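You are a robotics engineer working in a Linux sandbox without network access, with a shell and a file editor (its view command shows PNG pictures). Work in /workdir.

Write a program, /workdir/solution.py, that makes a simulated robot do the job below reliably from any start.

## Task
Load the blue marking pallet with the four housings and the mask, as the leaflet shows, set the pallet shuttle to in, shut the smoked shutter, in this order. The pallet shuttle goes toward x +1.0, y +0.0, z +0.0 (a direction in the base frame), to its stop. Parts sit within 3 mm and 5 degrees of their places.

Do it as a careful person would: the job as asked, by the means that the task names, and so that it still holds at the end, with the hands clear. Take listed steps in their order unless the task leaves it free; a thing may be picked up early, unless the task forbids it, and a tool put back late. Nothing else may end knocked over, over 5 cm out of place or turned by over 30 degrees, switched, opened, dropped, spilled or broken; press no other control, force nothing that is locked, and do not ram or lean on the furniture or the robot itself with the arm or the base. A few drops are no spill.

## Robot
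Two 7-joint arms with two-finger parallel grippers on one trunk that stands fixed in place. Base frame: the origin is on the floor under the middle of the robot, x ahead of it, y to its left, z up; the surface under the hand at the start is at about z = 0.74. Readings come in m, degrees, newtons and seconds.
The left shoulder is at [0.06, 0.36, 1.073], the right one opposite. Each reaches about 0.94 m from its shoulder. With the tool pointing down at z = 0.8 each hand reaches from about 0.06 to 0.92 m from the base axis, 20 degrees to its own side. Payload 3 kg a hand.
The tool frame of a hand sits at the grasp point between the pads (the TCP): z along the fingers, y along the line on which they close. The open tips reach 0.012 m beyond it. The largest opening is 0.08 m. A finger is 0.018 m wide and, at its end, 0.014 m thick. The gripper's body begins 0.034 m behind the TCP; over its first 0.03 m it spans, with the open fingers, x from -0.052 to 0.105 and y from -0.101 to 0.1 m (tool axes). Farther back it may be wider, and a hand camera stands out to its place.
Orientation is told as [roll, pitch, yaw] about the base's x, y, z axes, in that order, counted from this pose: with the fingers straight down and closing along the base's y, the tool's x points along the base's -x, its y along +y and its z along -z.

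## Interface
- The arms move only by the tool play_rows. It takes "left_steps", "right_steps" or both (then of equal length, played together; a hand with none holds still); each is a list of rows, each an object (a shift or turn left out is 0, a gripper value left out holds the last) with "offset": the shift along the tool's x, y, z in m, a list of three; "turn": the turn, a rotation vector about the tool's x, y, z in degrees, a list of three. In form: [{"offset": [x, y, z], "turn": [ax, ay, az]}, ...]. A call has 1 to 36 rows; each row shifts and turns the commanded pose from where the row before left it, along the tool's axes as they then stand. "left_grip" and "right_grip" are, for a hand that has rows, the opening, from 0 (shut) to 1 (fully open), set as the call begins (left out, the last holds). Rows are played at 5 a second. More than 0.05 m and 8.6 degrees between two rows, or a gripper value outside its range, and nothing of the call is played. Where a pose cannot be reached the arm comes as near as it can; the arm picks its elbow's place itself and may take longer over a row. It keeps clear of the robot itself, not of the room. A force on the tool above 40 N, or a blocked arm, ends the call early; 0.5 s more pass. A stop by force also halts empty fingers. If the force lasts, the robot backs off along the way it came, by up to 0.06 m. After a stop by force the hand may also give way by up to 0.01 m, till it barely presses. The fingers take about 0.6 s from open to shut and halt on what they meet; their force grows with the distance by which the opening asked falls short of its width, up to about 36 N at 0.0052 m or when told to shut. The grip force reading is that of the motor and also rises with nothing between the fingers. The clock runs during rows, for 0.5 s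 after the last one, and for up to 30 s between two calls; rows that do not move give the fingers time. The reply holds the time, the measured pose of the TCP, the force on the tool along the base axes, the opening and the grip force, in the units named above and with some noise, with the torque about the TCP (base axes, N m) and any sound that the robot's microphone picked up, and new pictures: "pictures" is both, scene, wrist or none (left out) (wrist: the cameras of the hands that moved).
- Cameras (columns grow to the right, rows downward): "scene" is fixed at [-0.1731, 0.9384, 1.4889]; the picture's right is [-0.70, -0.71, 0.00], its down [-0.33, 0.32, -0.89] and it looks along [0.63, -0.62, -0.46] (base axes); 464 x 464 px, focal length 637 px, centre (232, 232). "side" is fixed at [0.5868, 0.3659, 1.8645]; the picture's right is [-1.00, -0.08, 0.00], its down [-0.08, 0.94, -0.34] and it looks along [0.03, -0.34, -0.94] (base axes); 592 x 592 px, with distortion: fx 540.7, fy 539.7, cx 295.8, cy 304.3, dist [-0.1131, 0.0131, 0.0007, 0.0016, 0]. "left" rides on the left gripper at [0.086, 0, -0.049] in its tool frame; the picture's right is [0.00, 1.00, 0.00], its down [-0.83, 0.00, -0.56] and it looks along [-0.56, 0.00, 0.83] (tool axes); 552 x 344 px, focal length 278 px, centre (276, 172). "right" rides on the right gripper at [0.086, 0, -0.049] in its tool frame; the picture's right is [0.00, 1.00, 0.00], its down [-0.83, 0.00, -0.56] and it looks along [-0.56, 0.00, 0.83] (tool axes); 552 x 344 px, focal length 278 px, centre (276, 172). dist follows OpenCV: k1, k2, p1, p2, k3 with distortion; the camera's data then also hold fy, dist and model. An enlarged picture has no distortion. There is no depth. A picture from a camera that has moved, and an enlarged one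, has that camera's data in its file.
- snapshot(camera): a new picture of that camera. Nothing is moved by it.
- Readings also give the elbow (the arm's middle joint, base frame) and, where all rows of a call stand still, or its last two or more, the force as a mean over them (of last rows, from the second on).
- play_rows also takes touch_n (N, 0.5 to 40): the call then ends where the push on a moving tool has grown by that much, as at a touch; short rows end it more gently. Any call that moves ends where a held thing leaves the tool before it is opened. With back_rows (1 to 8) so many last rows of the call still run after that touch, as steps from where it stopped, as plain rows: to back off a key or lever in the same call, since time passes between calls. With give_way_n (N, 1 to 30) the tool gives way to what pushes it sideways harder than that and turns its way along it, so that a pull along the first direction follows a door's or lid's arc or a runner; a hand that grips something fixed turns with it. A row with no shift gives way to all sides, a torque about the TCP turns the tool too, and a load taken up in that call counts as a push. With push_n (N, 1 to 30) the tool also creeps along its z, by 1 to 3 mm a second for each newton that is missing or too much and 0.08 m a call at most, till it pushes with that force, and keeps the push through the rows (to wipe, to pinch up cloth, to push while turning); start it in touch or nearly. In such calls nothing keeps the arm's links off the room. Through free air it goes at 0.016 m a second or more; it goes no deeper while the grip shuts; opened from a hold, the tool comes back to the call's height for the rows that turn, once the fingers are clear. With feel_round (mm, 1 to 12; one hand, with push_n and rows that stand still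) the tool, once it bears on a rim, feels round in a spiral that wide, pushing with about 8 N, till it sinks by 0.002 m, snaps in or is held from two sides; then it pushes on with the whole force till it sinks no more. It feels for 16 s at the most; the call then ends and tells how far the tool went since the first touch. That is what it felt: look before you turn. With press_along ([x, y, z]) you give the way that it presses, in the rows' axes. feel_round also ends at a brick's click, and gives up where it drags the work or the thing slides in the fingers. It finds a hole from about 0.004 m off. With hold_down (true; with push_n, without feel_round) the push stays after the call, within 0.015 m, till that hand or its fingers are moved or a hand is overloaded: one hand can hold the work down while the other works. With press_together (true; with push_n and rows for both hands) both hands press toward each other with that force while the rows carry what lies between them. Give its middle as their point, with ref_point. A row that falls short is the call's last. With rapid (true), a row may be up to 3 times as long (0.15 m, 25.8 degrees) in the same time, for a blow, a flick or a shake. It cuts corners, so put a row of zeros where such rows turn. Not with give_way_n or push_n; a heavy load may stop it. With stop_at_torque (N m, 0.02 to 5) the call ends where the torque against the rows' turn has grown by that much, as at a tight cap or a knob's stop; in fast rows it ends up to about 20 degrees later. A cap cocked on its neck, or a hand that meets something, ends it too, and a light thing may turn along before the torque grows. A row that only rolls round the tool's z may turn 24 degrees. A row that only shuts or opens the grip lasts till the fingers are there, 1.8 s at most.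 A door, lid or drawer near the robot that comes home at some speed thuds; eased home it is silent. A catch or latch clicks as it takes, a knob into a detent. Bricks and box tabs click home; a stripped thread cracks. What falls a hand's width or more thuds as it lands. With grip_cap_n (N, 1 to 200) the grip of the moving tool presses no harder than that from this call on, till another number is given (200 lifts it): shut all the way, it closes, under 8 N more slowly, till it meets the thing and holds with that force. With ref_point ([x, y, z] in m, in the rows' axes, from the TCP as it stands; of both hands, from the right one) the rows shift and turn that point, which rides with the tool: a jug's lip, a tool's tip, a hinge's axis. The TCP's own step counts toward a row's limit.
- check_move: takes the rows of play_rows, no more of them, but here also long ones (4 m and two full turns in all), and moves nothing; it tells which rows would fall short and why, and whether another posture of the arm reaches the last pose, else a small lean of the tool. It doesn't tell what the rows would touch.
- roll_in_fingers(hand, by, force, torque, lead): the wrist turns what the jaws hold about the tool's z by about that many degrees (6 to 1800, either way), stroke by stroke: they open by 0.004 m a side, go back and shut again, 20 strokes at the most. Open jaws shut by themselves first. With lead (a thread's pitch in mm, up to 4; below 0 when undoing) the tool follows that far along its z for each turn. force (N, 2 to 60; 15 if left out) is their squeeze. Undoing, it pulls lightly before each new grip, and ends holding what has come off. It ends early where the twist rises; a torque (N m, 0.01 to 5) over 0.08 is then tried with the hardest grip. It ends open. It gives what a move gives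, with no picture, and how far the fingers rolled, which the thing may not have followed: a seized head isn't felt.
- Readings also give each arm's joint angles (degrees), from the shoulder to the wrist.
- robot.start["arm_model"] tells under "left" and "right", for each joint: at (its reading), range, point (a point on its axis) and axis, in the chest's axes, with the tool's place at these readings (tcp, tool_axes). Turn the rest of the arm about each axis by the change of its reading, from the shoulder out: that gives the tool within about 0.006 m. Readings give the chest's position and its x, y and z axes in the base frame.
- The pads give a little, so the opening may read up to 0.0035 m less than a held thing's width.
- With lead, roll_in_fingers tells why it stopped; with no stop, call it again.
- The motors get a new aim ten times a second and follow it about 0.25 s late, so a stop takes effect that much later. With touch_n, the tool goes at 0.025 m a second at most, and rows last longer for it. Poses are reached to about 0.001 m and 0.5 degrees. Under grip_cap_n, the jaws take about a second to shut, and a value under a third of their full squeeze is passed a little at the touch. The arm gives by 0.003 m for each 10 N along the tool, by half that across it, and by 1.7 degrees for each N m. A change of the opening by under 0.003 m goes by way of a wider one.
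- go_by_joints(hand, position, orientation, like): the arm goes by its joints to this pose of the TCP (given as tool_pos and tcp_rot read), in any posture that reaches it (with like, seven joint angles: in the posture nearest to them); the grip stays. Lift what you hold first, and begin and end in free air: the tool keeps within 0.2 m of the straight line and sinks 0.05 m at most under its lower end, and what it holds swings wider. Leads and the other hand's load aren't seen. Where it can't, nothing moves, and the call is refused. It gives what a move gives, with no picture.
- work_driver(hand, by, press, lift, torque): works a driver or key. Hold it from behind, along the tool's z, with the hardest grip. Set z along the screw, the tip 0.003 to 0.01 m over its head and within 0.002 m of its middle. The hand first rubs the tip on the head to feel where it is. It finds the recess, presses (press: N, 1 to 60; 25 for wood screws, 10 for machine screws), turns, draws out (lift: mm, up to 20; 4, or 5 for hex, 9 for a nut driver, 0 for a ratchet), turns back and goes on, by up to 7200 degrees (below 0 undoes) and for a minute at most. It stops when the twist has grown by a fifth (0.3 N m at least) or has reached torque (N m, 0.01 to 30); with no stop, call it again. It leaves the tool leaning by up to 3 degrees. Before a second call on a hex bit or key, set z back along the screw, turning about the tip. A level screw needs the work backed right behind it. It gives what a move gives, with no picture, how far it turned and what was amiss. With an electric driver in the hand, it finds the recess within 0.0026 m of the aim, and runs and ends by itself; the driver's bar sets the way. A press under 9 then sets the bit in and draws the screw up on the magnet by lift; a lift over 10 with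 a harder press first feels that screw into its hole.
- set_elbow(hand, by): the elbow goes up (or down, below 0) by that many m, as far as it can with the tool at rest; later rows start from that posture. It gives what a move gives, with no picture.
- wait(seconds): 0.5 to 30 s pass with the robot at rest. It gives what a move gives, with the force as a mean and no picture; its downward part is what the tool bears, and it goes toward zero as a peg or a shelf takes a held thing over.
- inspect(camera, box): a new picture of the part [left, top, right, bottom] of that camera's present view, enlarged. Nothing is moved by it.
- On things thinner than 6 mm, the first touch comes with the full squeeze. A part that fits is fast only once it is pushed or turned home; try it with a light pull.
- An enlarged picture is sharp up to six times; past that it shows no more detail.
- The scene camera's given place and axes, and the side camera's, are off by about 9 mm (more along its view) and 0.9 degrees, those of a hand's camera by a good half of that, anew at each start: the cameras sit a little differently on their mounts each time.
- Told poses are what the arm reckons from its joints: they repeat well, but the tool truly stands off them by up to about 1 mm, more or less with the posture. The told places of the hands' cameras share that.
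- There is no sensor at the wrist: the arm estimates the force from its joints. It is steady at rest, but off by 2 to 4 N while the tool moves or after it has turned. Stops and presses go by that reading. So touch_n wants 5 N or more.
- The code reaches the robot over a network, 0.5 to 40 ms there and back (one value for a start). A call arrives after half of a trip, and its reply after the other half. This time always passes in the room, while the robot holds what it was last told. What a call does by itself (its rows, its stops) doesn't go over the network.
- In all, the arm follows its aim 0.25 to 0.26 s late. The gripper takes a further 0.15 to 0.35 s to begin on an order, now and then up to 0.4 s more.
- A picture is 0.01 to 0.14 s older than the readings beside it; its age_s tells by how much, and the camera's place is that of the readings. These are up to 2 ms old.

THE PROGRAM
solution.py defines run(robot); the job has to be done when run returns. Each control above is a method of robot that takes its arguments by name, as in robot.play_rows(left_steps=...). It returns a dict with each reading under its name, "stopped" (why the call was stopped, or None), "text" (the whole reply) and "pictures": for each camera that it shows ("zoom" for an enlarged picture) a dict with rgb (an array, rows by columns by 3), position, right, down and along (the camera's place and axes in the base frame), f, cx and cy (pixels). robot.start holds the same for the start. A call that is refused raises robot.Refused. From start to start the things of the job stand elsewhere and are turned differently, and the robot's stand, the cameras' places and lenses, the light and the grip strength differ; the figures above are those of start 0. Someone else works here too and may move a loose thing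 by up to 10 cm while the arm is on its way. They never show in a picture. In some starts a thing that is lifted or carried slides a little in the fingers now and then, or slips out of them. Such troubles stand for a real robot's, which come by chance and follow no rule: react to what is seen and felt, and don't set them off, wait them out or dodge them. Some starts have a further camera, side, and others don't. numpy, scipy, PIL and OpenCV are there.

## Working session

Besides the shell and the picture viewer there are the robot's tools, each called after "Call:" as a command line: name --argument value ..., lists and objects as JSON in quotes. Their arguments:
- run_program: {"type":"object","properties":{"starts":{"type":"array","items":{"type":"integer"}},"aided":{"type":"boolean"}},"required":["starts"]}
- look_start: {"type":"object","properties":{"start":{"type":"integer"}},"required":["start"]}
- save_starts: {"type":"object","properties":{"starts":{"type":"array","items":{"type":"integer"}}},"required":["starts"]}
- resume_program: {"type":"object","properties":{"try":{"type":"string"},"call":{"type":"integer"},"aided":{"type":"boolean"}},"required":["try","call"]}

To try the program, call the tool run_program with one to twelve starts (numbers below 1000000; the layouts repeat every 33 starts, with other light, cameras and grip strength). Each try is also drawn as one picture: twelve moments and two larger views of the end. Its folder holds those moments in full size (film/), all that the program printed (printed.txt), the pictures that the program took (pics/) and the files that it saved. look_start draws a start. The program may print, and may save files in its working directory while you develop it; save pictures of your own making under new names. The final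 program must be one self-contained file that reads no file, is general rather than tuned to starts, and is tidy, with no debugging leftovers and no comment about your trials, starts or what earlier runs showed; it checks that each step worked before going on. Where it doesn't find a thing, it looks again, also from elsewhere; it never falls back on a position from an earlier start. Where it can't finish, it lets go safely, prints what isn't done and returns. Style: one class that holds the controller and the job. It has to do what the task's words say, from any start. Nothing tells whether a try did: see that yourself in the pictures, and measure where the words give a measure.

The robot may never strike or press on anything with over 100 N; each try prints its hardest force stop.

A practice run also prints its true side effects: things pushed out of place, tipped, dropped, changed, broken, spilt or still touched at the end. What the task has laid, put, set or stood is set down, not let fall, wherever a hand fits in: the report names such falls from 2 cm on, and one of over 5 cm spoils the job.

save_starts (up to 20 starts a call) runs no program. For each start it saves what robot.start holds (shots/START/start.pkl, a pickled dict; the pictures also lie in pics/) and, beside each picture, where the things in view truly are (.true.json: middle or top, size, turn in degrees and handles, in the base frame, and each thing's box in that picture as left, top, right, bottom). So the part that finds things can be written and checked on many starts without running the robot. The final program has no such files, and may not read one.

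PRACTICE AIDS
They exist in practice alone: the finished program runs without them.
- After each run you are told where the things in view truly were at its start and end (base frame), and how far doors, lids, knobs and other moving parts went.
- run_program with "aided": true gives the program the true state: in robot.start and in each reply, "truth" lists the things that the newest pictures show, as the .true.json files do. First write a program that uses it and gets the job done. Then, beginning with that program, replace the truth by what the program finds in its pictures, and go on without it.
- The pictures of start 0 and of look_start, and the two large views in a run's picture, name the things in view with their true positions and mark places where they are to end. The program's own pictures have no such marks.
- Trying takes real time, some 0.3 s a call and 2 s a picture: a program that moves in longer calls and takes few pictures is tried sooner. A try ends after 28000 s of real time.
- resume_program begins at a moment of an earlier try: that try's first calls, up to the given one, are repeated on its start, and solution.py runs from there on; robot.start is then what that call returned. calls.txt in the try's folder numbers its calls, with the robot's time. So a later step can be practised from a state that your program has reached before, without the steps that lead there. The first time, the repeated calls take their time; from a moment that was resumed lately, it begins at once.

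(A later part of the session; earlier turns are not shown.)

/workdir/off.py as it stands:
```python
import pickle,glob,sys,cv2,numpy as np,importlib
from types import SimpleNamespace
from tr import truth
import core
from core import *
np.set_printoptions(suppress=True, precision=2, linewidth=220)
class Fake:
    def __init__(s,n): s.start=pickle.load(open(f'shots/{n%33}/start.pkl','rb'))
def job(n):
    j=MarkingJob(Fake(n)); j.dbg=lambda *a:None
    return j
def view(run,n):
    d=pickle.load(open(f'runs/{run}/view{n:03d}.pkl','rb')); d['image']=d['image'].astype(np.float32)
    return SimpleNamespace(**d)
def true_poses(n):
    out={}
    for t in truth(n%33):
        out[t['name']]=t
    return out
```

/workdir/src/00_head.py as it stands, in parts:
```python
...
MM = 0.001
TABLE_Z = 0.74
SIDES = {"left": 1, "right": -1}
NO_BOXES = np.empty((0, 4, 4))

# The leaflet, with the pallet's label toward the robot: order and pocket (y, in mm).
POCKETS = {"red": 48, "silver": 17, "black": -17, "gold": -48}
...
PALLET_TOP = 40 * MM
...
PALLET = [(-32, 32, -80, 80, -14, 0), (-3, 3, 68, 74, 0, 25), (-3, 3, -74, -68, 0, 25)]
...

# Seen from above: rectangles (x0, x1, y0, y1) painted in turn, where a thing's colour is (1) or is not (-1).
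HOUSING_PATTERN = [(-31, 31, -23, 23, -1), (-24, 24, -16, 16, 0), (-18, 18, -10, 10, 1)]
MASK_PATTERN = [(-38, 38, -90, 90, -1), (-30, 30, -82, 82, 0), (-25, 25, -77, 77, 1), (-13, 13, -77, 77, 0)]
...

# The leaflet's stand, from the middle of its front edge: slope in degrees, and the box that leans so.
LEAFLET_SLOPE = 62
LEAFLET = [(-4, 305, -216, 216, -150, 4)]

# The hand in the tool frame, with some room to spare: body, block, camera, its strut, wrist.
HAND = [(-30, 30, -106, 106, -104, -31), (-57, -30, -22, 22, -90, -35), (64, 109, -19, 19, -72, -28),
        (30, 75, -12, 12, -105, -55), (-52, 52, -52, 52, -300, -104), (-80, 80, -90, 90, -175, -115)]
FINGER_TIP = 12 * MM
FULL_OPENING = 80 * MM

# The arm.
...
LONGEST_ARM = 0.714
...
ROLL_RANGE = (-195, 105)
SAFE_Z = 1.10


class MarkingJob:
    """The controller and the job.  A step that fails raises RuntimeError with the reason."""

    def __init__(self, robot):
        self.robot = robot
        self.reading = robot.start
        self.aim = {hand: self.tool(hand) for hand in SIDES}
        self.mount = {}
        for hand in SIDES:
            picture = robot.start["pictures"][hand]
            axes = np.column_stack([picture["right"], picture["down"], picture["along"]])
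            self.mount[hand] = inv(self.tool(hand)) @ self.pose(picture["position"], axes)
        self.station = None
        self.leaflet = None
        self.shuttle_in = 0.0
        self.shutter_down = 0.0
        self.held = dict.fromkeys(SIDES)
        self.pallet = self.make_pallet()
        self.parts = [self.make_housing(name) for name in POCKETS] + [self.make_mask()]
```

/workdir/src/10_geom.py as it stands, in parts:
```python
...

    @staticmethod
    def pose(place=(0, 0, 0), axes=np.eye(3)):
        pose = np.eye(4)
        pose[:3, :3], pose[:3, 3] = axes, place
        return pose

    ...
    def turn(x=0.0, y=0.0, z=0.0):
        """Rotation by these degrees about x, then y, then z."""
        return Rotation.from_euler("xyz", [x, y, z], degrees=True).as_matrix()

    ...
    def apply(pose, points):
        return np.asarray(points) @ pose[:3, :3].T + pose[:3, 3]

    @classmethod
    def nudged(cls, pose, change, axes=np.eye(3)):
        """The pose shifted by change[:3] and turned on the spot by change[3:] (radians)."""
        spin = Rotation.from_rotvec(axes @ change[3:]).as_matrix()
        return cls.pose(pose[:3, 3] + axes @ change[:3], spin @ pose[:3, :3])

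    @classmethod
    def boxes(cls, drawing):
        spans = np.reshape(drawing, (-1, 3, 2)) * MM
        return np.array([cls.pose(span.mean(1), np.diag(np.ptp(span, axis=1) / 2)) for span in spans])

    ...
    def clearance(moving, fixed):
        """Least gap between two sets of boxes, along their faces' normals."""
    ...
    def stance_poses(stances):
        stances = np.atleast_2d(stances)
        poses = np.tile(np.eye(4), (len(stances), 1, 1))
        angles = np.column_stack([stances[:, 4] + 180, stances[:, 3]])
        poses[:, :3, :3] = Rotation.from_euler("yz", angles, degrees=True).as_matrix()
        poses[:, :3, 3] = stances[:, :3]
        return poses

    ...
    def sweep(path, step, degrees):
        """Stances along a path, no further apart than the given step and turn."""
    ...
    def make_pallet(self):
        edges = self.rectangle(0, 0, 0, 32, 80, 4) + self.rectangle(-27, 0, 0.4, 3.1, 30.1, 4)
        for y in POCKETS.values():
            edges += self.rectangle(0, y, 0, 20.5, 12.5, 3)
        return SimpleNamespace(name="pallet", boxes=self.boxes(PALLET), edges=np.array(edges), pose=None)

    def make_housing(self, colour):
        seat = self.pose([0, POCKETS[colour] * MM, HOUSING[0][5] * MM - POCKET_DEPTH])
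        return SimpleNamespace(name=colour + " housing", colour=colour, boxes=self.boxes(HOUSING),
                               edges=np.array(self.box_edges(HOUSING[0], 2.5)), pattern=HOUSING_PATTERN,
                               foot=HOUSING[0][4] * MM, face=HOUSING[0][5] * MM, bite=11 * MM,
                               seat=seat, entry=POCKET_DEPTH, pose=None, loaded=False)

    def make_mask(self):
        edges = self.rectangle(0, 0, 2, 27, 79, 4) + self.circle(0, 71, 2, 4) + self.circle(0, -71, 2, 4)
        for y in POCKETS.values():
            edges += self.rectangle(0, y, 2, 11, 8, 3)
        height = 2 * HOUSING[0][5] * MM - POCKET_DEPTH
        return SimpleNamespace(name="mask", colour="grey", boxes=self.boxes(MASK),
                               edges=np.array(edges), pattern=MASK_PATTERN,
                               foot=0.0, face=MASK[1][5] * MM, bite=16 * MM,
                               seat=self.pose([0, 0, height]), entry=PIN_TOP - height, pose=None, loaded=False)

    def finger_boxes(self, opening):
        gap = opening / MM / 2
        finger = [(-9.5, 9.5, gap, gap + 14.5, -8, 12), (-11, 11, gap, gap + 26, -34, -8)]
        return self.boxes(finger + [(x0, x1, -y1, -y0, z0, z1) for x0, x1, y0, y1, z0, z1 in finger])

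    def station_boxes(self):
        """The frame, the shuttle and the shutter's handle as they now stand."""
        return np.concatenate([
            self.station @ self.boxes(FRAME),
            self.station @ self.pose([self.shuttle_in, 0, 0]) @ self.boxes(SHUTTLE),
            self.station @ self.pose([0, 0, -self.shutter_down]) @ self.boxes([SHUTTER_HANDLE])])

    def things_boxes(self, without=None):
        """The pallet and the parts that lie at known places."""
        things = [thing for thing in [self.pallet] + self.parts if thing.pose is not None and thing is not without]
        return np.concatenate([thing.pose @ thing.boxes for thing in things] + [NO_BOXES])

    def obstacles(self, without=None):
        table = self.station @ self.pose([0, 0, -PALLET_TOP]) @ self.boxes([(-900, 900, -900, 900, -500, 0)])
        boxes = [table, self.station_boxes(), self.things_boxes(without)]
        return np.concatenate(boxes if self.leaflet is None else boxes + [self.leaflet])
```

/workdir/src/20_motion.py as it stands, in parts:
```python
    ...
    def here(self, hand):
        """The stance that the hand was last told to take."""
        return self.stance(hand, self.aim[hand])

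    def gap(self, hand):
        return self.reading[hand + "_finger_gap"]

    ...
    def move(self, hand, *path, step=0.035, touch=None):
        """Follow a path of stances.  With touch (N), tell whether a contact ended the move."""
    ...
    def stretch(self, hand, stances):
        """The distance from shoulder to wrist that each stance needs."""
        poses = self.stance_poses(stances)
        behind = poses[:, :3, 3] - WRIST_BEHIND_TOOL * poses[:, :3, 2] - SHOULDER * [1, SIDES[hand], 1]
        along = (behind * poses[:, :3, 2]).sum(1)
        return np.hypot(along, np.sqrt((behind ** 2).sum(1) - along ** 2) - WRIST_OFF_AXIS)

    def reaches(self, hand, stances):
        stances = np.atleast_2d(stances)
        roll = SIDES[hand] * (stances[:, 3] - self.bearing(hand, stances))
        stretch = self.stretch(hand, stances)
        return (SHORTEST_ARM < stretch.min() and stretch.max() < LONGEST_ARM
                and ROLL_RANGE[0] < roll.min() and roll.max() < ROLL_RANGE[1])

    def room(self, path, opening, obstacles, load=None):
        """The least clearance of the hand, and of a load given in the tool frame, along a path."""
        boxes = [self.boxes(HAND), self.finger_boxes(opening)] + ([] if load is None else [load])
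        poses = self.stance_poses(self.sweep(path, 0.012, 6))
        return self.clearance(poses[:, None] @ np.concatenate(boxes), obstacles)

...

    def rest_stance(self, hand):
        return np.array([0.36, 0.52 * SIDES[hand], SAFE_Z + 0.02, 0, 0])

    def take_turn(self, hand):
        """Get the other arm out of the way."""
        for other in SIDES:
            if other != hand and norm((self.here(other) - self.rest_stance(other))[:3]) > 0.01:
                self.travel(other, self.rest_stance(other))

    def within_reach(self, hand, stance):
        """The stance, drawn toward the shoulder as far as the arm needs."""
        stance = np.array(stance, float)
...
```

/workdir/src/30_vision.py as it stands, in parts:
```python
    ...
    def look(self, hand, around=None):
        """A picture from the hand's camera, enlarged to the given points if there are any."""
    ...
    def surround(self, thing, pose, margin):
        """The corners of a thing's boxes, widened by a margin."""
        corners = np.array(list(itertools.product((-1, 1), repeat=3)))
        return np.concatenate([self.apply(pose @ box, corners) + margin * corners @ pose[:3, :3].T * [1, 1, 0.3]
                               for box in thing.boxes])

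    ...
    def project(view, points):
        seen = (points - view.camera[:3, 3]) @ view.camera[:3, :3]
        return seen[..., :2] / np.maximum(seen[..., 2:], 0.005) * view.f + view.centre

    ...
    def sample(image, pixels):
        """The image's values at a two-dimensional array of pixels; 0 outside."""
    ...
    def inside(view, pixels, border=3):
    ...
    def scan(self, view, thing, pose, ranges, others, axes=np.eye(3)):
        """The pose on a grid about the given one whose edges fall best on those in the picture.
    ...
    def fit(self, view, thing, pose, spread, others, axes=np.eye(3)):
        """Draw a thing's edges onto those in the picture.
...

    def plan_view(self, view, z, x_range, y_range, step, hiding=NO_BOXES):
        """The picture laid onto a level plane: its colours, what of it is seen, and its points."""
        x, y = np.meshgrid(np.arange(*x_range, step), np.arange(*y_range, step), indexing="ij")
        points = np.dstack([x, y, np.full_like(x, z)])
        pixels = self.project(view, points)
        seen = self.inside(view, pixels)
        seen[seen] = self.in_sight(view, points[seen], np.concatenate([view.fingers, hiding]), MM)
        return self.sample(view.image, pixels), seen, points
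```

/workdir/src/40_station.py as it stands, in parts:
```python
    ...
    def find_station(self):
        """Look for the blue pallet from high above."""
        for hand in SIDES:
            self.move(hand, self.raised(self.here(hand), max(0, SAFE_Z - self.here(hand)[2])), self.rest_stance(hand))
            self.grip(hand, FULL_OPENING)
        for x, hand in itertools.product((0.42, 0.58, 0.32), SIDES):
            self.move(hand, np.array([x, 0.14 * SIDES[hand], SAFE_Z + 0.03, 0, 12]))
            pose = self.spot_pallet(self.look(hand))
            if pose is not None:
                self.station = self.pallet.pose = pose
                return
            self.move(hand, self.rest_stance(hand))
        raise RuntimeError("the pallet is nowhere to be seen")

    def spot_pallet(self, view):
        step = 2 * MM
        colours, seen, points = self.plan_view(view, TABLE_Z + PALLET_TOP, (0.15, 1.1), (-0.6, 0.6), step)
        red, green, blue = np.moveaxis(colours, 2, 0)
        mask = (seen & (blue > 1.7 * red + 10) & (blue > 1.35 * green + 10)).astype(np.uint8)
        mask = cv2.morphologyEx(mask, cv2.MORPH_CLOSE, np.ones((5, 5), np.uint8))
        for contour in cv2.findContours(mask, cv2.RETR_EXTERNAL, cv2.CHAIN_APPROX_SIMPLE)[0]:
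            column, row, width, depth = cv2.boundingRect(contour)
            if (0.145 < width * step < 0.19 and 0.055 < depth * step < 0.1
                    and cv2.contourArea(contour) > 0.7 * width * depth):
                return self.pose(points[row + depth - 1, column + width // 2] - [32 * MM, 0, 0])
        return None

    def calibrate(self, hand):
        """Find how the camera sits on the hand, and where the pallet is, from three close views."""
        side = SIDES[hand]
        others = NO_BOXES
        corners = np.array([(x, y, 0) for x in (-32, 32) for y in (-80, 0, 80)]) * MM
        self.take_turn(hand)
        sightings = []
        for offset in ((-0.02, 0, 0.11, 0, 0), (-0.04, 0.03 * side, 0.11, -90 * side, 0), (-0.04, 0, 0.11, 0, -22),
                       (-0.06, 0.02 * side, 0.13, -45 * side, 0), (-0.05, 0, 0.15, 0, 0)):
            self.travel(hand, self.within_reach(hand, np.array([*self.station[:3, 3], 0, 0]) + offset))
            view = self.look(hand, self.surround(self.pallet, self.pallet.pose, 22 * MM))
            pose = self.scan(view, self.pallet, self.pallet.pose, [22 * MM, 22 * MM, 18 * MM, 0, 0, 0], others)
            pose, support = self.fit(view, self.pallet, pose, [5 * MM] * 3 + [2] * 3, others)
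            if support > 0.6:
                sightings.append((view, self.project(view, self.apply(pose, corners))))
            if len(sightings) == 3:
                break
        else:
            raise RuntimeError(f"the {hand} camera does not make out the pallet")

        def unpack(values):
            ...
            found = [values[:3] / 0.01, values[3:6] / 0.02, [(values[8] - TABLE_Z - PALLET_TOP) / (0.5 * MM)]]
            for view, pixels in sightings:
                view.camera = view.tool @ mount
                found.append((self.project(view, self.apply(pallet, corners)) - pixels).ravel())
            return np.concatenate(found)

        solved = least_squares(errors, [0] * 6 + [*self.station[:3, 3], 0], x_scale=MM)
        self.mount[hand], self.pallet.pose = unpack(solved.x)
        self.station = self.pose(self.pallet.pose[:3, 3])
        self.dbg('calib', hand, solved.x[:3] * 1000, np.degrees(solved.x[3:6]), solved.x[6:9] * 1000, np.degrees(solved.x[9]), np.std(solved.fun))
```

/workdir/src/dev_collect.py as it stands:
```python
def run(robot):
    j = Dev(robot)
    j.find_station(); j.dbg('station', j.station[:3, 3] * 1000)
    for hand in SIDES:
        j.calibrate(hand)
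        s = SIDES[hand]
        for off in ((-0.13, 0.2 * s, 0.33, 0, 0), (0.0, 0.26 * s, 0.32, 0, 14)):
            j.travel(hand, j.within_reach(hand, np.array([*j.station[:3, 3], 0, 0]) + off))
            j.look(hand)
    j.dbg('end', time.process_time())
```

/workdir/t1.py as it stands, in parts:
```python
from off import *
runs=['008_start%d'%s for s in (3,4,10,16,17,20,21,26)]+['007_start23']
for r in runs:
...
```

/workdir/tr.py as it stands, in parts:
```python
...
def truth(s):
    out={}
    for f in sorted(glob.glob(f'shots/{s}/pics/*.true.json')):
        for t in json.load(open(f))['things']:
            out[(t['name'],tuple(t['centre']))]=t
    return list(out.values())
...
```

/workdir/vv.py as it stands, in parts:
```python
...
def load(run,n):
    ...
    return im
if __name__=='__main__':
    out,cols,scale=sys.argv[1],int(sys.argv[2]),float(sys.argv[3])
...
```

View /workdir/v/a.png

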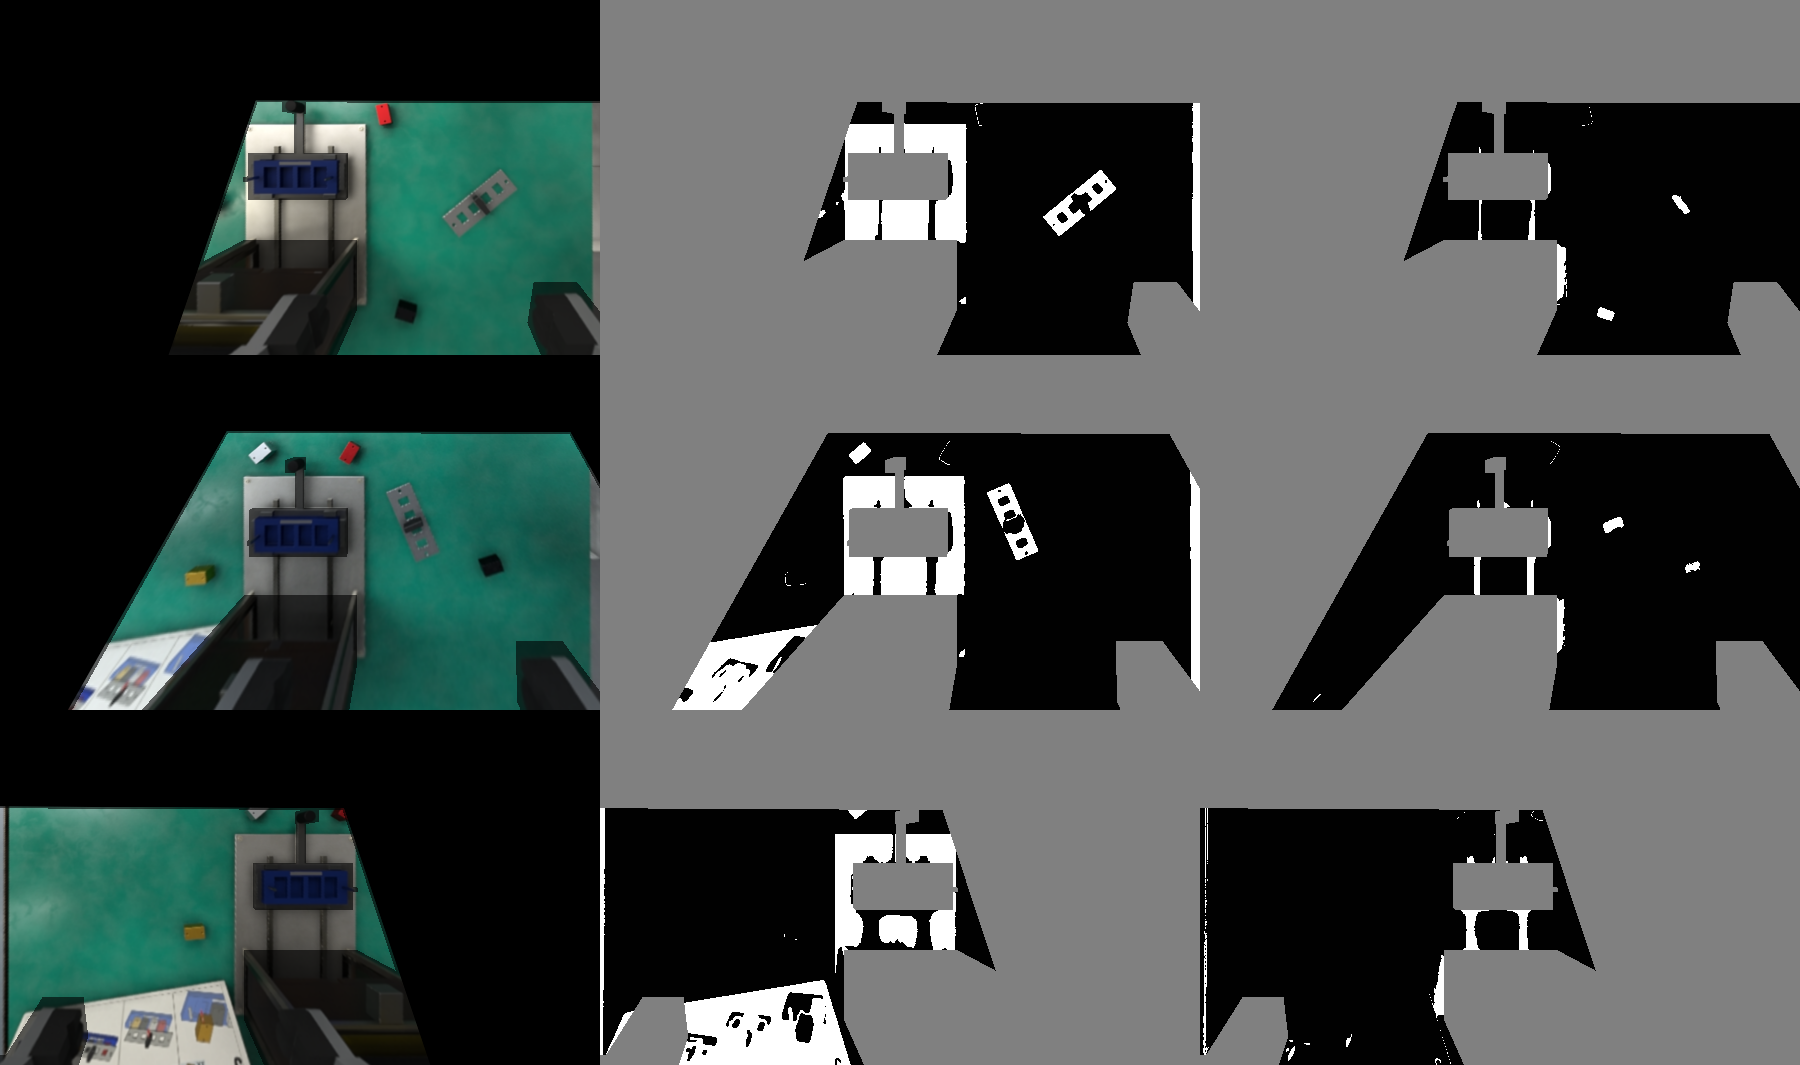

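```bash
cd /workdir && python3 - <<'EOF'
import re
p='src/00_head.py'; s=open(p).read()
a=s.index('# Seen from above: rectangles'); b=s.index("# The leaflet's stand")
s=s[:a]+s[b:]
s=s.replace('''# The leaflet's stand, from the middle of its front edge: slope in degrees, and the box that leans so.
LEAFLET_SLOPE = 62
LEAFLET = [(-4, 305, -216, 216, -150, 4)]
''','''# The leaflet on its stand: width and length in mm, slope in degrees.
LEAFLET_WIDTH, LEAFLET_LENGTH, LEAFLET_SLOPE = 426, 305, 62
''')
s=s.replace('''NO_BOXES = np.empty((0, 4, 4))
''','''NO_BOXES = np.empty((0, 4, 4))
PLAN_STEP = 2 * MM
''')
open(p,'w').write(s)
p='src/10_geom.py'; s=open(p).read()
s=s.replace(", pattern=HOUSING_PATTERN,",", outline=(40 * MM, 24 * MM),").replace(", pattern=MASK_PATTERN,",", outline=(54 * MM, 158 * MM),")
s=s.replace('''        return SimpleNamespace(name="pallet", boxes=self.boxes(PALLET), edges=np.array(edges), pose=None)''','''        return SimpleNamespace(name="pallet", colour="blue", boxes=self.boxes(PALLET),
                               edges=np.array(edges), outline=(70 * MM, 164 * MM), pose=None)''')
open(p,'w').write(s)
p='src/30_vision.py'; s=open(p).read()
a=s.index('    def plan_view(')
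s=s[:a]+'''    def plan_view(self, view, z, hiding=NO_BOXES):
        """The picture laid onto a level plane: its points, what of it is seen, and where each colour is."""
        x, y = np.meshgrid(np.arange(0.1, 1.2, PLAN_STEP), np.arange(-0.6, 0.65, PLAN_STEP), indexing="ij")
        points = np.dstack([x, y, np.full_like(x, z)])
        pixels = self.project(view, points)
        free = np.ones(view.image.shape[:2], np.uint8)
        for box in np.concatenate([view.fingers, hiding]):
            corners = self.project(view, self.apply(box, CORNERS))
            cv2.fillConvexPoly(free, cv2.convexHull(np.clip(corners, -9999, 9999).astype(np.int32)), 0)
        seen = self.inside(view, pixels) & (self.sample(free, pixels) > 0)
        red, green, blue = np.moveaxis(self.sample(view.image, pixels), 2, 0) + 4
        mat = green[seen & (green > 1.8 * red) & (green > blue)]
        brightness = green / (np.median(mat) if mat.size else 110)
        plain = (green < 1.3 * red) & (red < 1.35 * blue) & (blue < 1.35 * red)
        colours = {"blue": (blue > 1.7 * red + 6) & (blue > 1.35 * green + 8),
                   "red": red > 2 * green,
                   "gold": (red > 0.95 * green) & (green > 1.5 * blue),
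                   "silver": plain & (brightness > 0.7),
                   "black": (plain & (brightness < 0.6)) | ((brightness < 0.2) & (red < 1.5 * green)),
                   "grey": plain & (brightness > 0.3),
                   "white": plain & (brightness > 1.0)}
        return points, seen, {name: seen & where for name, where in colours.items()}

    def patches(self, plan, thing):
        """Level poses of the patches that have a thing's colour and about its outline, likeliest first."""
        points, _, colours = plan
        mask = cv2.morphologyEx(colours[thing.colour].astype(np.uint8), cv2.MORPH_OPEN, np.ones((2, 2)))
        mask = cv2.morphologyEx(mask, cv2.MORPH_CLOSE, np.ones((4, 4)))
        found = []
        for contour in cv2.findContours(mask, cv2.RETR_EXTERNAL, cv2.CHAIN_APPROX_SIMPLE)[0]:
            corners = cv2.boxPoints(cv2.minAreaRect(contour))[:, ::-1] * PLAN_STEP + points[0, 0, :2]
            sides = sorted(np.diff(corners[:3], axis=0), key=norm, reverse=thing.outline[0] > thing.outline[1])
            misfit = np.abs(norm(sides, axis=1) + PLAN_STEP - thing.outline)
            if (misfit < 10 * MM + 0.15 * np.array(thing.outline)).all():
                yaw = np.degrees(np.arctan2(sides[0][1], sides[0][0]))
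                found.append((misfit.sum(), self.pose([*corners.mean(0), points[0, 0, 2]], self.turn(z=yaw))))
        return [pose for _, pose in sorted(found, key=lambda patch: patch[0])]
'''
s=s.replace('''        corners = np.array(list(itertools.product((-1, 1), repeat=3)))
        return np.concatenate([self.apply(pose @ box, corners) + margin * corners @ pose[:3, :3].T * [1, 1, 0.3]''','''        return np.concatenate([self.apply(pose @ box, CORNERS) + margin * CORNERS @ pose[:3, :3].T * [1, 1, 0.3]''')
open(p,'w').write(s)
p='src/00_head.py'; s=open(p).read()
s=s.replace('''PLAN_STEP = 2''','''CORNERS = np.array(list(itertools.product((-1, 1), repeat=3)))
PLAN_STEP = 2''')
open(p,'w').write(s)
p='src/40_station.py'; s=open(p).read()
a=s.index('    def spot_pallet('); b=s.index('    def calibrate(')
s=s[:a]+s[b:]
s=s.replace('''            pose = self.spot_pallet(self.look(hand))
            if pose is not None:
                self.station = self.pallet.pose = pose
                return
''','''            for pose in self.patches(self.plan_view(self.look(hand), TABLE_Z + PALLET_TOP), self.pallet):
                self.station = self.pallet.pose = self.pose(pose[:3, 3])
                return
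''')
open(p,'w').write(s)
EOF
cat > src/50_parts.py <<'EOF'

    # ------------------------------------------------------------------ finding the parts

    def spot_leaflet(self, view):
        """The box of the leaflet's stand, from the long white edge that it shows on the table."""
        points, seen, colours = self.plan_view(view, TABLE_Z, self.station_boxes())
        paper, bare = colours["white"], seen & ~colours["white"]
        edge = points[3:-3][bare[:-6] & bare[2:-4] & paper[3:-3] & paper[6:]]
        edge = edge[np.abs(edge[:, 0] - self.station[0, 3] - 0.15) < 0.17]
        line, axes = edge[:0], None
        for yaw in np.arange(-20, 20.1, 0.5):
            turned = edge @ self.turn(z=yaw)
            near = np.abs(turned[:, :1] - turned[::10, 0]) < 2.5 * MM
            if near.size and near.sum(0).max() > len(line):
                line, axes = turned[near[:, near.sum(0).argmax()]], self.turn(z=yaw)
        if len(line) * PLAN_STEP < 0.55 * LEAFLET_WIDTH * MM:
            return None
        low, high = np.percentile(line[:, 1], [1, 99]) / MM
        span = (-4, LEAFLET_LENGTH, min(low, high - LEAFLET_WIDTH), max(high, low + LEAFLET_WIDTH), -150, 4)
        foot = self.pose(axes @ [line[:, 0].mean(), 0, TABLE_Z], axes @ self.turn(y=-LEAFLET_SLOPE))
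        return foot @ self.boxes([span])
EOF
./build.sh dev_collect.py
cat > t2.py <<'EOF'
from off import *
import time
runs=['008_start%d'%s for s in (3,4,10,16,17,20,21,26)]+['007_start23']
for r in runs:
    s=int(r.split('start')[1]); j=job(s); T=truth(s)
    ns=(6,7,11,12) if s==10 else (5,6,10,11)
    st=view(r,ns[-1]).station
    print('pallet',[((p[:2,3]-st[:2,3])*1000).round() for p in j.patches(j.plan_view(view(r,2 if s==10 else 1),0.78),j.pallet)])
    for n in ns:
        v=view(r,n); j.station=v.station; j.pallet.pose=v.poses['pallet']; out=[]; t0=time.time()
        hid=np.concatenate([j.station_boxes(),j.things_boxes()])
        b=j.spot_leaflet(v)
        if b is not None:
            f=j.apply(b[0],[-1,0,1]); a=np.arctan2(b[0,1,0],b[0,0,0])
            L=[t for t in T if t['name']=='leaflet']
            if L:
                L=L[0]; a0=np.radians(L['yaw']+90); f0=np.array(L['centre'][:2])-0.0965*np.array([np.cos(a0),np.sin(a0)])
                out.append('leaf %s %.0f w%.0f|'%(((f[:2]-f0)*1000).round(),np.degrees(a-a0),2000*norm(b[0,:3,1])))
            else: out.append('leaf?')
            hid=np.concatenate([hid,b])
        for part in j.parts:
            m=j.patches(j.plan_view(v,TABLE_Z+part.face-part.foot,hid),part)
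            o=part.colour[:3]
            for p in m[:3]:
                c=[t for t in T if ('mask' in t['name'] if part.name=='mask' else 'housing' in t['name'])]
                t=min(c,key=lambda t:np.linalg.norm(np.array(t['centre'][:2])-p[:2,3]))
                o+=' %.0f/%.0f'%(norm(np.array(t['centre'][:2])-p[:2,3])*1000,(np.degrees(np.arctan2(p[1,0],p[0,0]))-t['yaw'])%180-90)
            out.append(o+'|')
        print(s,n,*out,'%.1fs'%(time.time()-t0))
EOF
python3 t2.py
```

```text
pallet [array([0., 8.])]
3 5 red 7/-1| sil 9/-1| bla 270/27| gol 10/1| gre 10/-0| 0.3s
3 6 red 8/1| sil| bla 267/-36 8/2| gol| gre 6/-1| 0.3s
3 10 leaf [-1.  4.] 0 w438| red| sil 7/-1 210/-35| bla 362/18| gol 7/-0| gre| 0.4s
3 11 leaf [-2.  4.] 0 w434| red| sil 7/-1| bla| gol 7/2| gre| 0.3s
pallet [array([-5., 14.])]
4 5 red 7/0| sil 6/1| bla 177/9 4/0| gol 7/-5 370/51| gre 6/0| 0.3s
4 6 red 16/-59| sil 16/-40| bla 5/0 173/5| gol| gre 6/1| 0.3s
4 10 leaf [-2. -4.] -0 w439| red 3/0| sil 5/1| bla 190/-42| gol 5/-0| gre 7/0| 0.3s
4 11 leaf [-1. -6.] 0 w433| red 23/-59| sil 16/-40| bla| gol 5/-5| gre| 0.3s
pallet [array([-5., -7.])]
10 6 red 6/4| sil 6/-1| bla 7/0 119/51| gol 8/1 410/32| gre 6/1| 0.3s
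10 7 red 7/4| sil 6/1 172/-13| bla 122/50 7/1| gol| gre 6/1| 0.3s
10 11 leaf? red 9/-5| sil 6/4| bla 88/-32| gol 6/-0| gre| 0.3s
10 12 leaf? red| sil 4/0| bla| gol 5/1| gre| 0.3s
pallet [array([9., 5.])]
16 5 red 5/0| sil 513/-29| bla 5/1 148/2| gol 358/46| gre 4/-0| 0.3s
16 6 red 5/0| sil| bla 8/1 154/3| gol| gre 6/-0| 0.4s
16 10 leaf [-3. -5.] 0 w435| red 7/0| sil 4/-2| bla 11/1| gol 4/1| gre 4/-1| 0.4s
16 11 leaf [-4. -5.] 0 w431| red 24/-90| sil 5/-2| bla| gol 4/1| gre| 0.3s
pallet [array([-5., 14.])]
17 5 red 8/-1| sil| bla 189/-45 2/-2| gol 9/-2| gre 4/0| 0.3s
17 6 red 20/67| sil| bla 5/0 185/-43| gol| gre 4/0| 0.3s
17 10 leaf? red 5/1| sil 7/-1| bla 204/-50| gol 6/-0| gre 6/1| 0.3s
17 11 leaf? red 19/67| sil 7/-0| bla| gol| gre| 0.3s
pallet [array([-5.,  3.])]
20 5 red 7/1| sil| bla 5/-0| gol 5/1| gre 4/-0| 0.3s
20 6 red 17/-80| sil| bla 7/-0 362/74| gol| gre 5/-0| 0.3s
20 10 leaf? red 2/1| sil 5/2 298/-20| bla 447/-32 7/-1| gol 6/1| gre 7/1 316/-89| 0.3s
20 11 leaf? red| sil 5/2| bla| gol 4/1| gre| 0.2s
pallet [array([-4.,  5.])]
21 5 red 2/-2| sil 94/-19| bla 4/4 220/6| gol 4/-0 397/17| gre 5/-0| 0.2s
21 6 red 5/-2| sil| bla 5/4 226/6| gol| gre 4/0| 0.3s
21 10 leaf? red| sil 4/-2 265/6| bla| gol 3/-0| gre 9/0 477/-41| 0.3s
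21 11 leaf? red 23/69| sil 5/-2| bla| gol 4/-0| gre| 0.3s
pallet [array([3., 3.])]
26 5 red 6/2| sil| bla 7/3 181/-22| gol 12/2 462/65| gre 9/0| 0.3s
26 6 red 7/1| sil| bla 7/3 186/-5| gol| gre 9/0| 0.3s
26 10 leaf? red 16/40| sil 6/-0 185/-42| bla 23/3| gol 7/2| gre 363/-42 19/-1| 0.3s
26 11 leaf? red| sil 6/-0| bla| gol 5/2| gre| 0.3s
pallet [array([-10.,   7.])]
23 5 red 1/-1| sil 6/2 35/3| bla 4/1 90/52| gol 7/3 391/78| gre 5/0| 0.3s
23 6 red 4/-1| sil| bla 6/1 85/52| gol| gre 6/-0| 0.3s
23 10 leaf? red| sil 4/0| bla| gol 5/3| gre| 0.3s
23 11 leaf? red| sil 4/-0| bla| gol 5/3| gre| 0.3s
```

```bash
cd /workdir && python3 - <<'EOF'
p='src/30_vision.py'; s=open(p).read()
s=s.replace("cv2.MORPH_OPEN, np.ones((2, 2)))","cv2.MORPH_OPEN, np.ones((3, 3)))").replace("cv2.MORPH_CLOSE, np.ones((4, 4)))","cv2.MORPH_CLOSE, np.ones((3, 3)))")
open(p,'w').write(s)
p='src/00_head.py'; s=open(p).read()
s=s.replace("HAND = [(-30, 30, -106, 106, -104, -31)","HAND = [(-30, 30, -106, 106, -102, -31)").replace("(-52, 52, -52, 52, -300, -104)","(-52, 52, -52, 52, -300, -102)")
s=s.replace('''FULL_OPENING = 80 * MM
''','''FINGER_HALF_WIDTH = 9.5 * MM
FULL_OPENING = 80 * MM
''')
s=s.replace('''SAFE_Z = 1.10
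''','''SAFE_Z = 1.10

# Handling.
HOVER = 40 * MM
LEAST_ROOM = 2 * MM
TOUCH = 7.0

# Stances to look from, with x and y counted from the pallet and y toward the hand's own side.
LOOKOUTS = [(-0.13, 0.20, 1.11, 0, 0), (-0.20, 0.06, 1.06, 0, 0), (0.0, 0.26, 1.10, 0, 14), (-0.10, 0.38, 1.10, 0, 0)]
''')
s=s.replace('''        self.station = None
''','''        self.calibrated = set()
        self.station = None
''')
open(p,'w').write(s)

p='src/10_geom.py'; s=open(p).read()
a=s.index('    def obstacles(')
s=s[:a]+'''    def scenery(self, without=None):
        """All that is known to stand on the table."""
        return np.concatenate([self.station_boxes(), self.things_boxes(without), self.leaflet])

    def obstacles(self, without=None):
        table = self.pose([0, 0, TABLE_Z]) @ self.boxes([(0, 2000, -1000, 1000, -500, 0)])
        return np.concatenate([table, self.scenery(without)])
'''
s=s.replace('''    @staticmethod
    def bearing(''','''    @classmethod
    def stance_at(cls, hand, hold, place):
        """The stance that brings a part, held in this way, to a place."""
        stance = cls.stance(hand, place @ inv(hold))
        stance[:3] = place[:3, 3] - cls.stance_poses(stance)[0, :3, :3] @ hold[:3, 3]
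        return stance

    @staticmethod
    def bearing(''')
open(p,'w').write(s)
p='src/00_head.py'; s=open(p).read()
s=s.replace("self.leaflet = None","self.leaflet = NO_BOXES"); open(p,'w').write(s)

p='src/20_motion.py'; s=open(p).read()
a=s.index('    def room('); b=s.index('    def rest_stance(')
s=s[:a]+'''    def can_follow(self, hand, path):
        """Whether the robot itself finds a path within its reach."""
        rows, _ = self.rows(hand, path, 0.2, 40)
        return "would fall short" not in self.robot.check_move(**{hand + "_steps": rows[:36]})["text"]

    def room(self, path, boxes, obstacles):
        """The least clearance along a path of boxes that are given in the tool frame."""
        return self.clearance(self.stance_poses(self.sweep(path, 0.012, 6))[:, None] @ boxes, obstacles)

    def route(self, hand, start, goal, boxes, obstacles):
        """The shortest clear path among: straight, over the top, and round by the station's front."""
        ends = min(self.room([stance], boxes, obstacles) for stance in (start, goal))
        margin = min(12 * MM, ends - MM)
        paths = []
        for height, front in itertools.product((0, 0.82, 0.86, 0.92, 1.0, SAFE_Z), (np.inf, -0.03, -0.11)):
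            above = [np.maximum(stance, [-np.inf, -np.inf, height, -np.inf, -np.inf]) for stance in (start, goal)]
            back = [np.minimum(stance, [self.station[0, 3] + front] + [np.inf] * 4) for stance in above]
            paths.append([start, above[0], back[0], back[1], above[1], goal])
            level = np.array([*back[1][:2], back[0][2], *back[1][3:]])
            paths.append([start, above[0], back[0], level, back[1], above[1], goal])
        for path in sorted(paths, key=lambda path: norm(np.diff(path, axis=0)[:, :3], axis=1).sum()):
            if self.reaches(hand, self.sweep(path, 0.03, 15)) and self.room(path, boxes, obstacles) > margin:
                return path[1:]
        return None

    def travel(self, hand, goal):
        """Go to a stance by a clear path, with whatever the hand holds."""
        held = self.held[hand]
        boxes = [self.boxes(HAND), self.finger_boxes(self.gap(hand)), held.hold @ held.part.boxes if held else NO_BOXES]
        path = self.route(hand, self.here(hand), goal, np.concatenate(boxes), self.obstacles())
        if path is None:
            raise RuntimeError(f"no clear path for the {hand} hand")
        self.move(hand, *path, step=0.025 if held else 0.035)

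'''+s[b:]
s=s.replace('''                self.travel(other, self.rest_stance(other))
''','''                self.travel(other, self.rest_stance(other))
        if hand not in self.calibrated:
            self.calibrate(hand)
''').replace('"""Get the other arm out of the way."""','"""Get the other arm out of the way, and this one ready."""')
open(p,'w').write(s)

p='src/40_station.py'; s=open(p).read()
s=s.replace("        others = NO_BOXES\n","").replace("0, 0, 0], others)","0, 0, 0], NO_BOXES)").replace("[2] * 3, others)","[2] * 3, NO_BOXES)")
s=s.replace("        self.take_turn(hand)\n","")
s=s.replace("        self.station = self.pose(self.pallet.pose[:3, 3])\n","        self.station = self.pose(self.pallet.pose[:3, 3])\n        self.calibrated.add(hand)\n")
open(p,'w').write(s)
p='src/50_parts.py'; s=open(p).read()
s=s.replace("            return None\n","            return NO_BOXES\n")
s+='''
    def locate(self, hand, part, guess, shift, turn):
        """The pose of a part that lies within a shift and a turn of the guess, if it does."""
        others = self.scenery(without=part)
        view = self.look(hand, self.surround(part, guess, shift + 4 * MM))
        pose = self.scan(view, part, guess, [shift, shift, 0, 0, 0, turn], others)
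        pose, support = self.fit(view, part, pose, [3 * MM, 3 * MM, 0.3 * MM, 0.01, 0.01, 5], others)
        return pose if support > 0.6 else None

    def spot_parts(self, hand):
        """Note the leaflet and the missing parts as far as the hand's camera now shows them."""
        view = self.look(hand)
        if not len(self.leaflet):
            self.leaflet = self.spot_leaflet(view)
        for part in reversed(self.missing()):
            plan = self.plan_view(view, TABLE_Z + part.face - part.foot, self.scenery())
            for patch in self.patches(plan, part)[:3]:
                part.pose = self.locate(hand, part, patch @ self.pose([0, 0, -part.face]), 12 * MM, 12)
                if part.pose is not None:
                    break

    def missing(self):
        return [part for part in self.parts if part.pose is None]

    def survey(self):
        """Look over the table from one place after the other, until nothing is missing."""
        for lookout, hand in itertools.product(LOOKOUTS, ("right", "left")):
            if len(self.leaflet) and not self.missing():
                return
            self.take_turn(hand)
            stance = np.array(lookout) * [1, SIDES[hand], 1, 1, 1] + [*self.station[:2, 3], 0, 0, 0]
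            self.travel(hand, self.within_reach(hand, stance))
            self.spot_parts(hand)
'''
open(p,'w').write(s)
EOF
cat > src/60_plan.py <<'EOF'

    # ------------------------------------------------------------------ planning

    def grasps(self, part):
        """The ways to hold a part by its topmost box: its pose in the tool frame, and its width there."""
        box = part.boxes[0]
        for hand, tilt, yaw in itertools.product(SIDES, (0, -10, 10, -20, 20, -32, 32), (90, -90, 0, 180)):
            tool = self.stance_poses([0, 0, box[2, 3] + box[2, 2] - part.bite, yaw, tilt])[0]
            tool[:2, 3] -= 5 * MM * tool[:2, 2]
            tool[2, 3] += FINGER_TIP * abs(tool[2, 2]) + FINGER_HALF_WIDTH * abs(tool[2, 0])
            yield SimpleNamespace(hand=hand, part=part, hold=inv(tool), width=2 * box[0, 0] if yaw % 180 else 2 * box[1, 1])

    def way_out(self, hand, stance, rise, opening, obstacles, load=NO_BOXES):
        """The roomiest short path from a stance into free air, as shifts, and a mark for its room.

        It begins with a straight rise, after which the load too has to be clear.
        """
        body, fingers = self.boxes(HAND), self.finger_boxes(opening)
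        if min(self.room([stance], boxes, obstacles) for boxes in (body, fingers)) < LEAST_ROOM:
            return None, -np.inf
        axis = self.stance_poses(stance)[0, :3, 2]
        ways = [[(0, 0, HOVER)], [axis * HOVER / axis[2]]]
        ways += [[(x, y, rise), (x, y, HOVER)] for x, y in np.array([(-20, 0), (0, 45), (0, -45), (0, 80), (0, -80)]) * MM]
        best, best_mark = None, -np.inf
        for way in ways:
            shifts = np.pad([(0, 0, rise), *way], ((0, 0), (0, 2)))
            path = [stance, *(stance + shifts)]
            if not self.reaches(hand, path):
                continue
            rooms = [self.room(path, body, obstacles),
                     self.room(path[1:], np.concatenate([fingers, load]), obstacles)]
            mark = min(rooms[0] / MM, 10) + 2 * min(rooms[1] / MM, 5)
            if min(rooms) >= LEAST_ROOM and mark > best_mark + 1.5:
                best, best_mark = shifts, mark
            if best is not None and rooms[0] > 10 * MM and rooms[1] > rise - MM:
                break
        return best, best_mark

    def visit(self, grasp, place, entry=0.0):
        """How a hand gets to and from a part at a place, with open jaws and with the part; None if it can't.

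        entry: how far the part sinks into that place.
        """
        hand, part = grasp.hand, grasp.part
        stance = self.stance_at(hand, grasp.hold, place)
        if not self.reaches(hand, stance):
            return None
        obstacles = self.obstacles(without=part)
        laden, laden_mark = self.way_out(hand, stance, entry + 3 * MM, grasp.width, obstacles, grasp.hold @ part.boxes)
        if laden is None:
            return None
        obstacles = np.concatenate([obstacles, place @ part.boxes])
        for opening in grasp.width + np.array([16, 8]) * MM:
            bare, bare_mark = self.way_out(hand, stance, 0.0, opening, obstacles)
            if bare is not None:
                strain = max(0.0, self.stretch(hand, stance)[0] - LONGEST_ARM + 0.04) / MM
                return SimpleNamespace(grasp=grasp, place=place, entry=entry, stance=stance, laden=laden, bare=bare,
                                       opening=opening, mark=min(laden_mark, bare_mark) - abs(stance[4]) / 8 - strain / 6)
        return None

    def visits(self, grasp, place, entry=0.0):
        """The visits to a place for both ways round that the part fits there."""
        found = (self.visit(grasp, place @ self.pose(axes=self.turn(z=yaw)), entry) for yaw in (0, 180))
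        return [visit for visit in found if visit]

    def free_spots(self, part):
        """Places on the table with room all round for a part, nearest to the pallet first."""
        obstacles = self.scenery(without=part)
        spots = itertools.product((-0.145, -0.08, 0, 0.07), (0.075, 0.13, 0.19, 0.25, 0.32), (1, -1), (0, 90, 45, -45))
        for x, y, side, yaw in sorted(spots, key=lambda spot: np.hypot(*spot[:2])):
            place = self.pose([self.station[0, 3] + x, self.station[1, 3] + y * side, TABLE_Z - part.foot], self.turn(z=yaw))
            if self.clearance(place @ part.boxes, obstacles) > 20 * MM:
                yield place

    def best_transfer(self, transfers):
        """The best of these pairs of visits that the robot agrees to."""
        def mark(transfer):
            pick, put = transfer
            return min(pick.mark, put.mark) + (pick.mark + put.mark) / 2 - abs(pick.stance[3] - put.stance[3]) / 90
        for pick, put in sorted(transfers, key=mark, reverse=True)[:8]:
            path = [pick.stance + pick.bare[-1], pick.stance, put.stance + put.laden[-1], put.stance]
            if self.can_follow(pick.grasp.hand, path):
                return pick, put
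        return None

    def plan(self, part):
        """A pick and a put: onto the pallet if one grasp serves for both, else to a spot from which one does."""
        grasps = list(self.grasps(part))
        picks = [visit for visit in (self.visit(grasp, part.pose) for grasp in grasps) if visit]
        puts = [put for grasp in grasps for put in self.visits(grasp, self.pallet.pose @ part.seat, part.entry)]
        transfer = self.best_transfer([(pick, put) for pick in picks for put in puts if pick.grasp is put.grasp])
        if transfer:
            return transfer
        picks, puts = (sorted(visits, key=lambda visit: -visit.mark)[:8] for visits in (picks, puts))
        for spot in self.free_spots(part) if picks else ():
            if any(self.visit(put.grasp, spot) for put in puts):
                transfer = self.best_transfer([(pick, put) for pick in picks for put in self.visits(pick.grasp, spot)])
                if transfer:
                    return transfer
        raise RuntimeError(f"no hand can bring the {part.name} to its place")
EOF
./build.sh dev_collect.py
cat > t4.py <<'EOF'
from off import *
import time,json
def colour_of(s,t):
    best=None
    for f in sorted(glob.glob(f'shots/{s}/pics/*.true.json')):
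        for u in json.load(open(f))['things']:
            if u['name']==t['name'] and u['centre']==t['centre']:
                im=cv2.imread(f.replace('.true.json','.png'))[...,::-1].astype(float); l,tp,r,b=u['box']
                p=im[max(tp,0):b,max(l,0):r].reshape(-1,3)
                if len(p) and (best is None or len(p)>len(best)): best=p
    p=best+4; red=(p[:,0]>2*p[:,1]).mean(); gold=((p[:,0]>.95*p[:,1])&(p[:,1]>1.5*p[:,2])).mean()
    return np.array([red*3,((p[:,1]<1.3*p[:,0])&(p[:,0]<1.3*p[:,2])&(p[:,1]>80)).mean(),(p.max(1)<45).mean(),gold*3])
def setup(s):
    from scipy.optimize import linear_sum_assignment
    j=job(s); T=truth(s); j.can_follow=lambda *a:True; j.calibrated={'left','right'}
    P=[t for t in T if 'shuttle' in t['name']][0]; x,y=P['handles'][0][0]+0.135,P['handles'][0][1]
    j.station=j.pallet.pose=j.pose([x,y,0.78])
    L=[t for t in T if t['name']=='leaflet']
    c,a=(np.array(L[0]['centre'][:2]),L[0]['yaw']+90) if L else (np.array([x+0.27,y-0.33]),0)
    ax=j.turn(z=a); f=np.array([*c,0.74])-0.0965*ax[:,0]
    j.leaflet=j.pose(f,ax@j.turn(y=-62))@j.boxes([(-4,305,-216,216,-150,4)])
    H=[t for t in T if 'housing' in t['name']]
    r,c=linear_sum_assignment(-np.array([colour_of(s,t) for t in H]))
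    for i,k in zip(r,c): j.parts[k].pose=j.pose(H[i]['centre'][:2]+[0.751],j.turn(z=H[i]['yaw']+90))
    for t in T:
        if 'mask' in t['name']: j.parts[4].pose=j.pose(t['centre'][:2]+[0.74],j.turn(z=t['yaw']+90))
    return j
def route_ok(j,hand,a,b,op,load):
    return j.route(hand,a,b,np.concatenate([j.boxes(HAND),j.finger_boxes(op),load]),j.obstacles()) is not None
def simulate(j):
    out=[]
    for part in j.parts:
        if part.pose is None: out.append(part.colour[:3]+' unknown'); part.pose=j.pallet.pose@part.seat; continue
        o=part.colour[:3]
        for k in range(3):
            try: pick,put=j.plan(part)
            except RuntimeError as e: o+=' FAIL'; part.pose=j.pallet.pose@part.seat; break
            g=pick.grasp; h=g.hand
            o+=' %s(y%.0f>%.0f t%.0f m%.0f,%.0f%s)'%(h[0],pick.stance[3],put.stance[3],pick.stance[4],pick.mark,put.mark,'' if put.entry else ' ASIDE')
            if not route_ok(j,h,j.rest_stance(h),pick.stance+pick.bare[-1],pick.opening,NO_BOXES): o+=' NOROUTE1'
            part.pose=None
            if not route_ok(j,h,pick.stance+pick.laden[-1],put.stance+put.laden[-1],g.width,g.hold@part.boxes): o+=' NOROUTE2'
            part.pose=put.place
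            if not route_ok(j,h,put.stance+put.bare[-1],j.rest_stance(h),put.opening,NO_BOXES): o+=' NOROUTE3'
            if put.entry: break
        out.append(o)
    return out
if __name__=='__main__':
  for s in (map(int,sys.argv[1:]) if len(sys.argv)>1 else range(33)):
    t0=time.time(); j=setup(s); out=simulate(j)
    print(s,'%.2f'%j.station[0,3],' | '.join(out),'%.0fs'%(time.time()-t0),flush=True)
EOF
export OMP_NUM_THREADS=1 OPENBLAS_NUM_THREADS=1; python3 t4.py
```

```text
Traceback (most recent call last):
  File "/workdir/t4.py", line 50, in <module>
    t0=time.time(); j=setup(s); out=simulate(j)
                      ~~~~~^^^
  File "/workdir/t4.py", line 23, in setup
    r,c=linear_sum_assignment(-np.array([colour_of(s,t) for t in H]))
                                         ~~~~~~~~~^^^^^
  File "/workdir/t4.py", line 8, in colour_of
    im=cv2.imread(f.replace('.true.json','.png'))[...,::-1].astype(float); l,tp,r,b=u['box']
                                                                                    ~^^^^^^^
KeyError: 'box'
```

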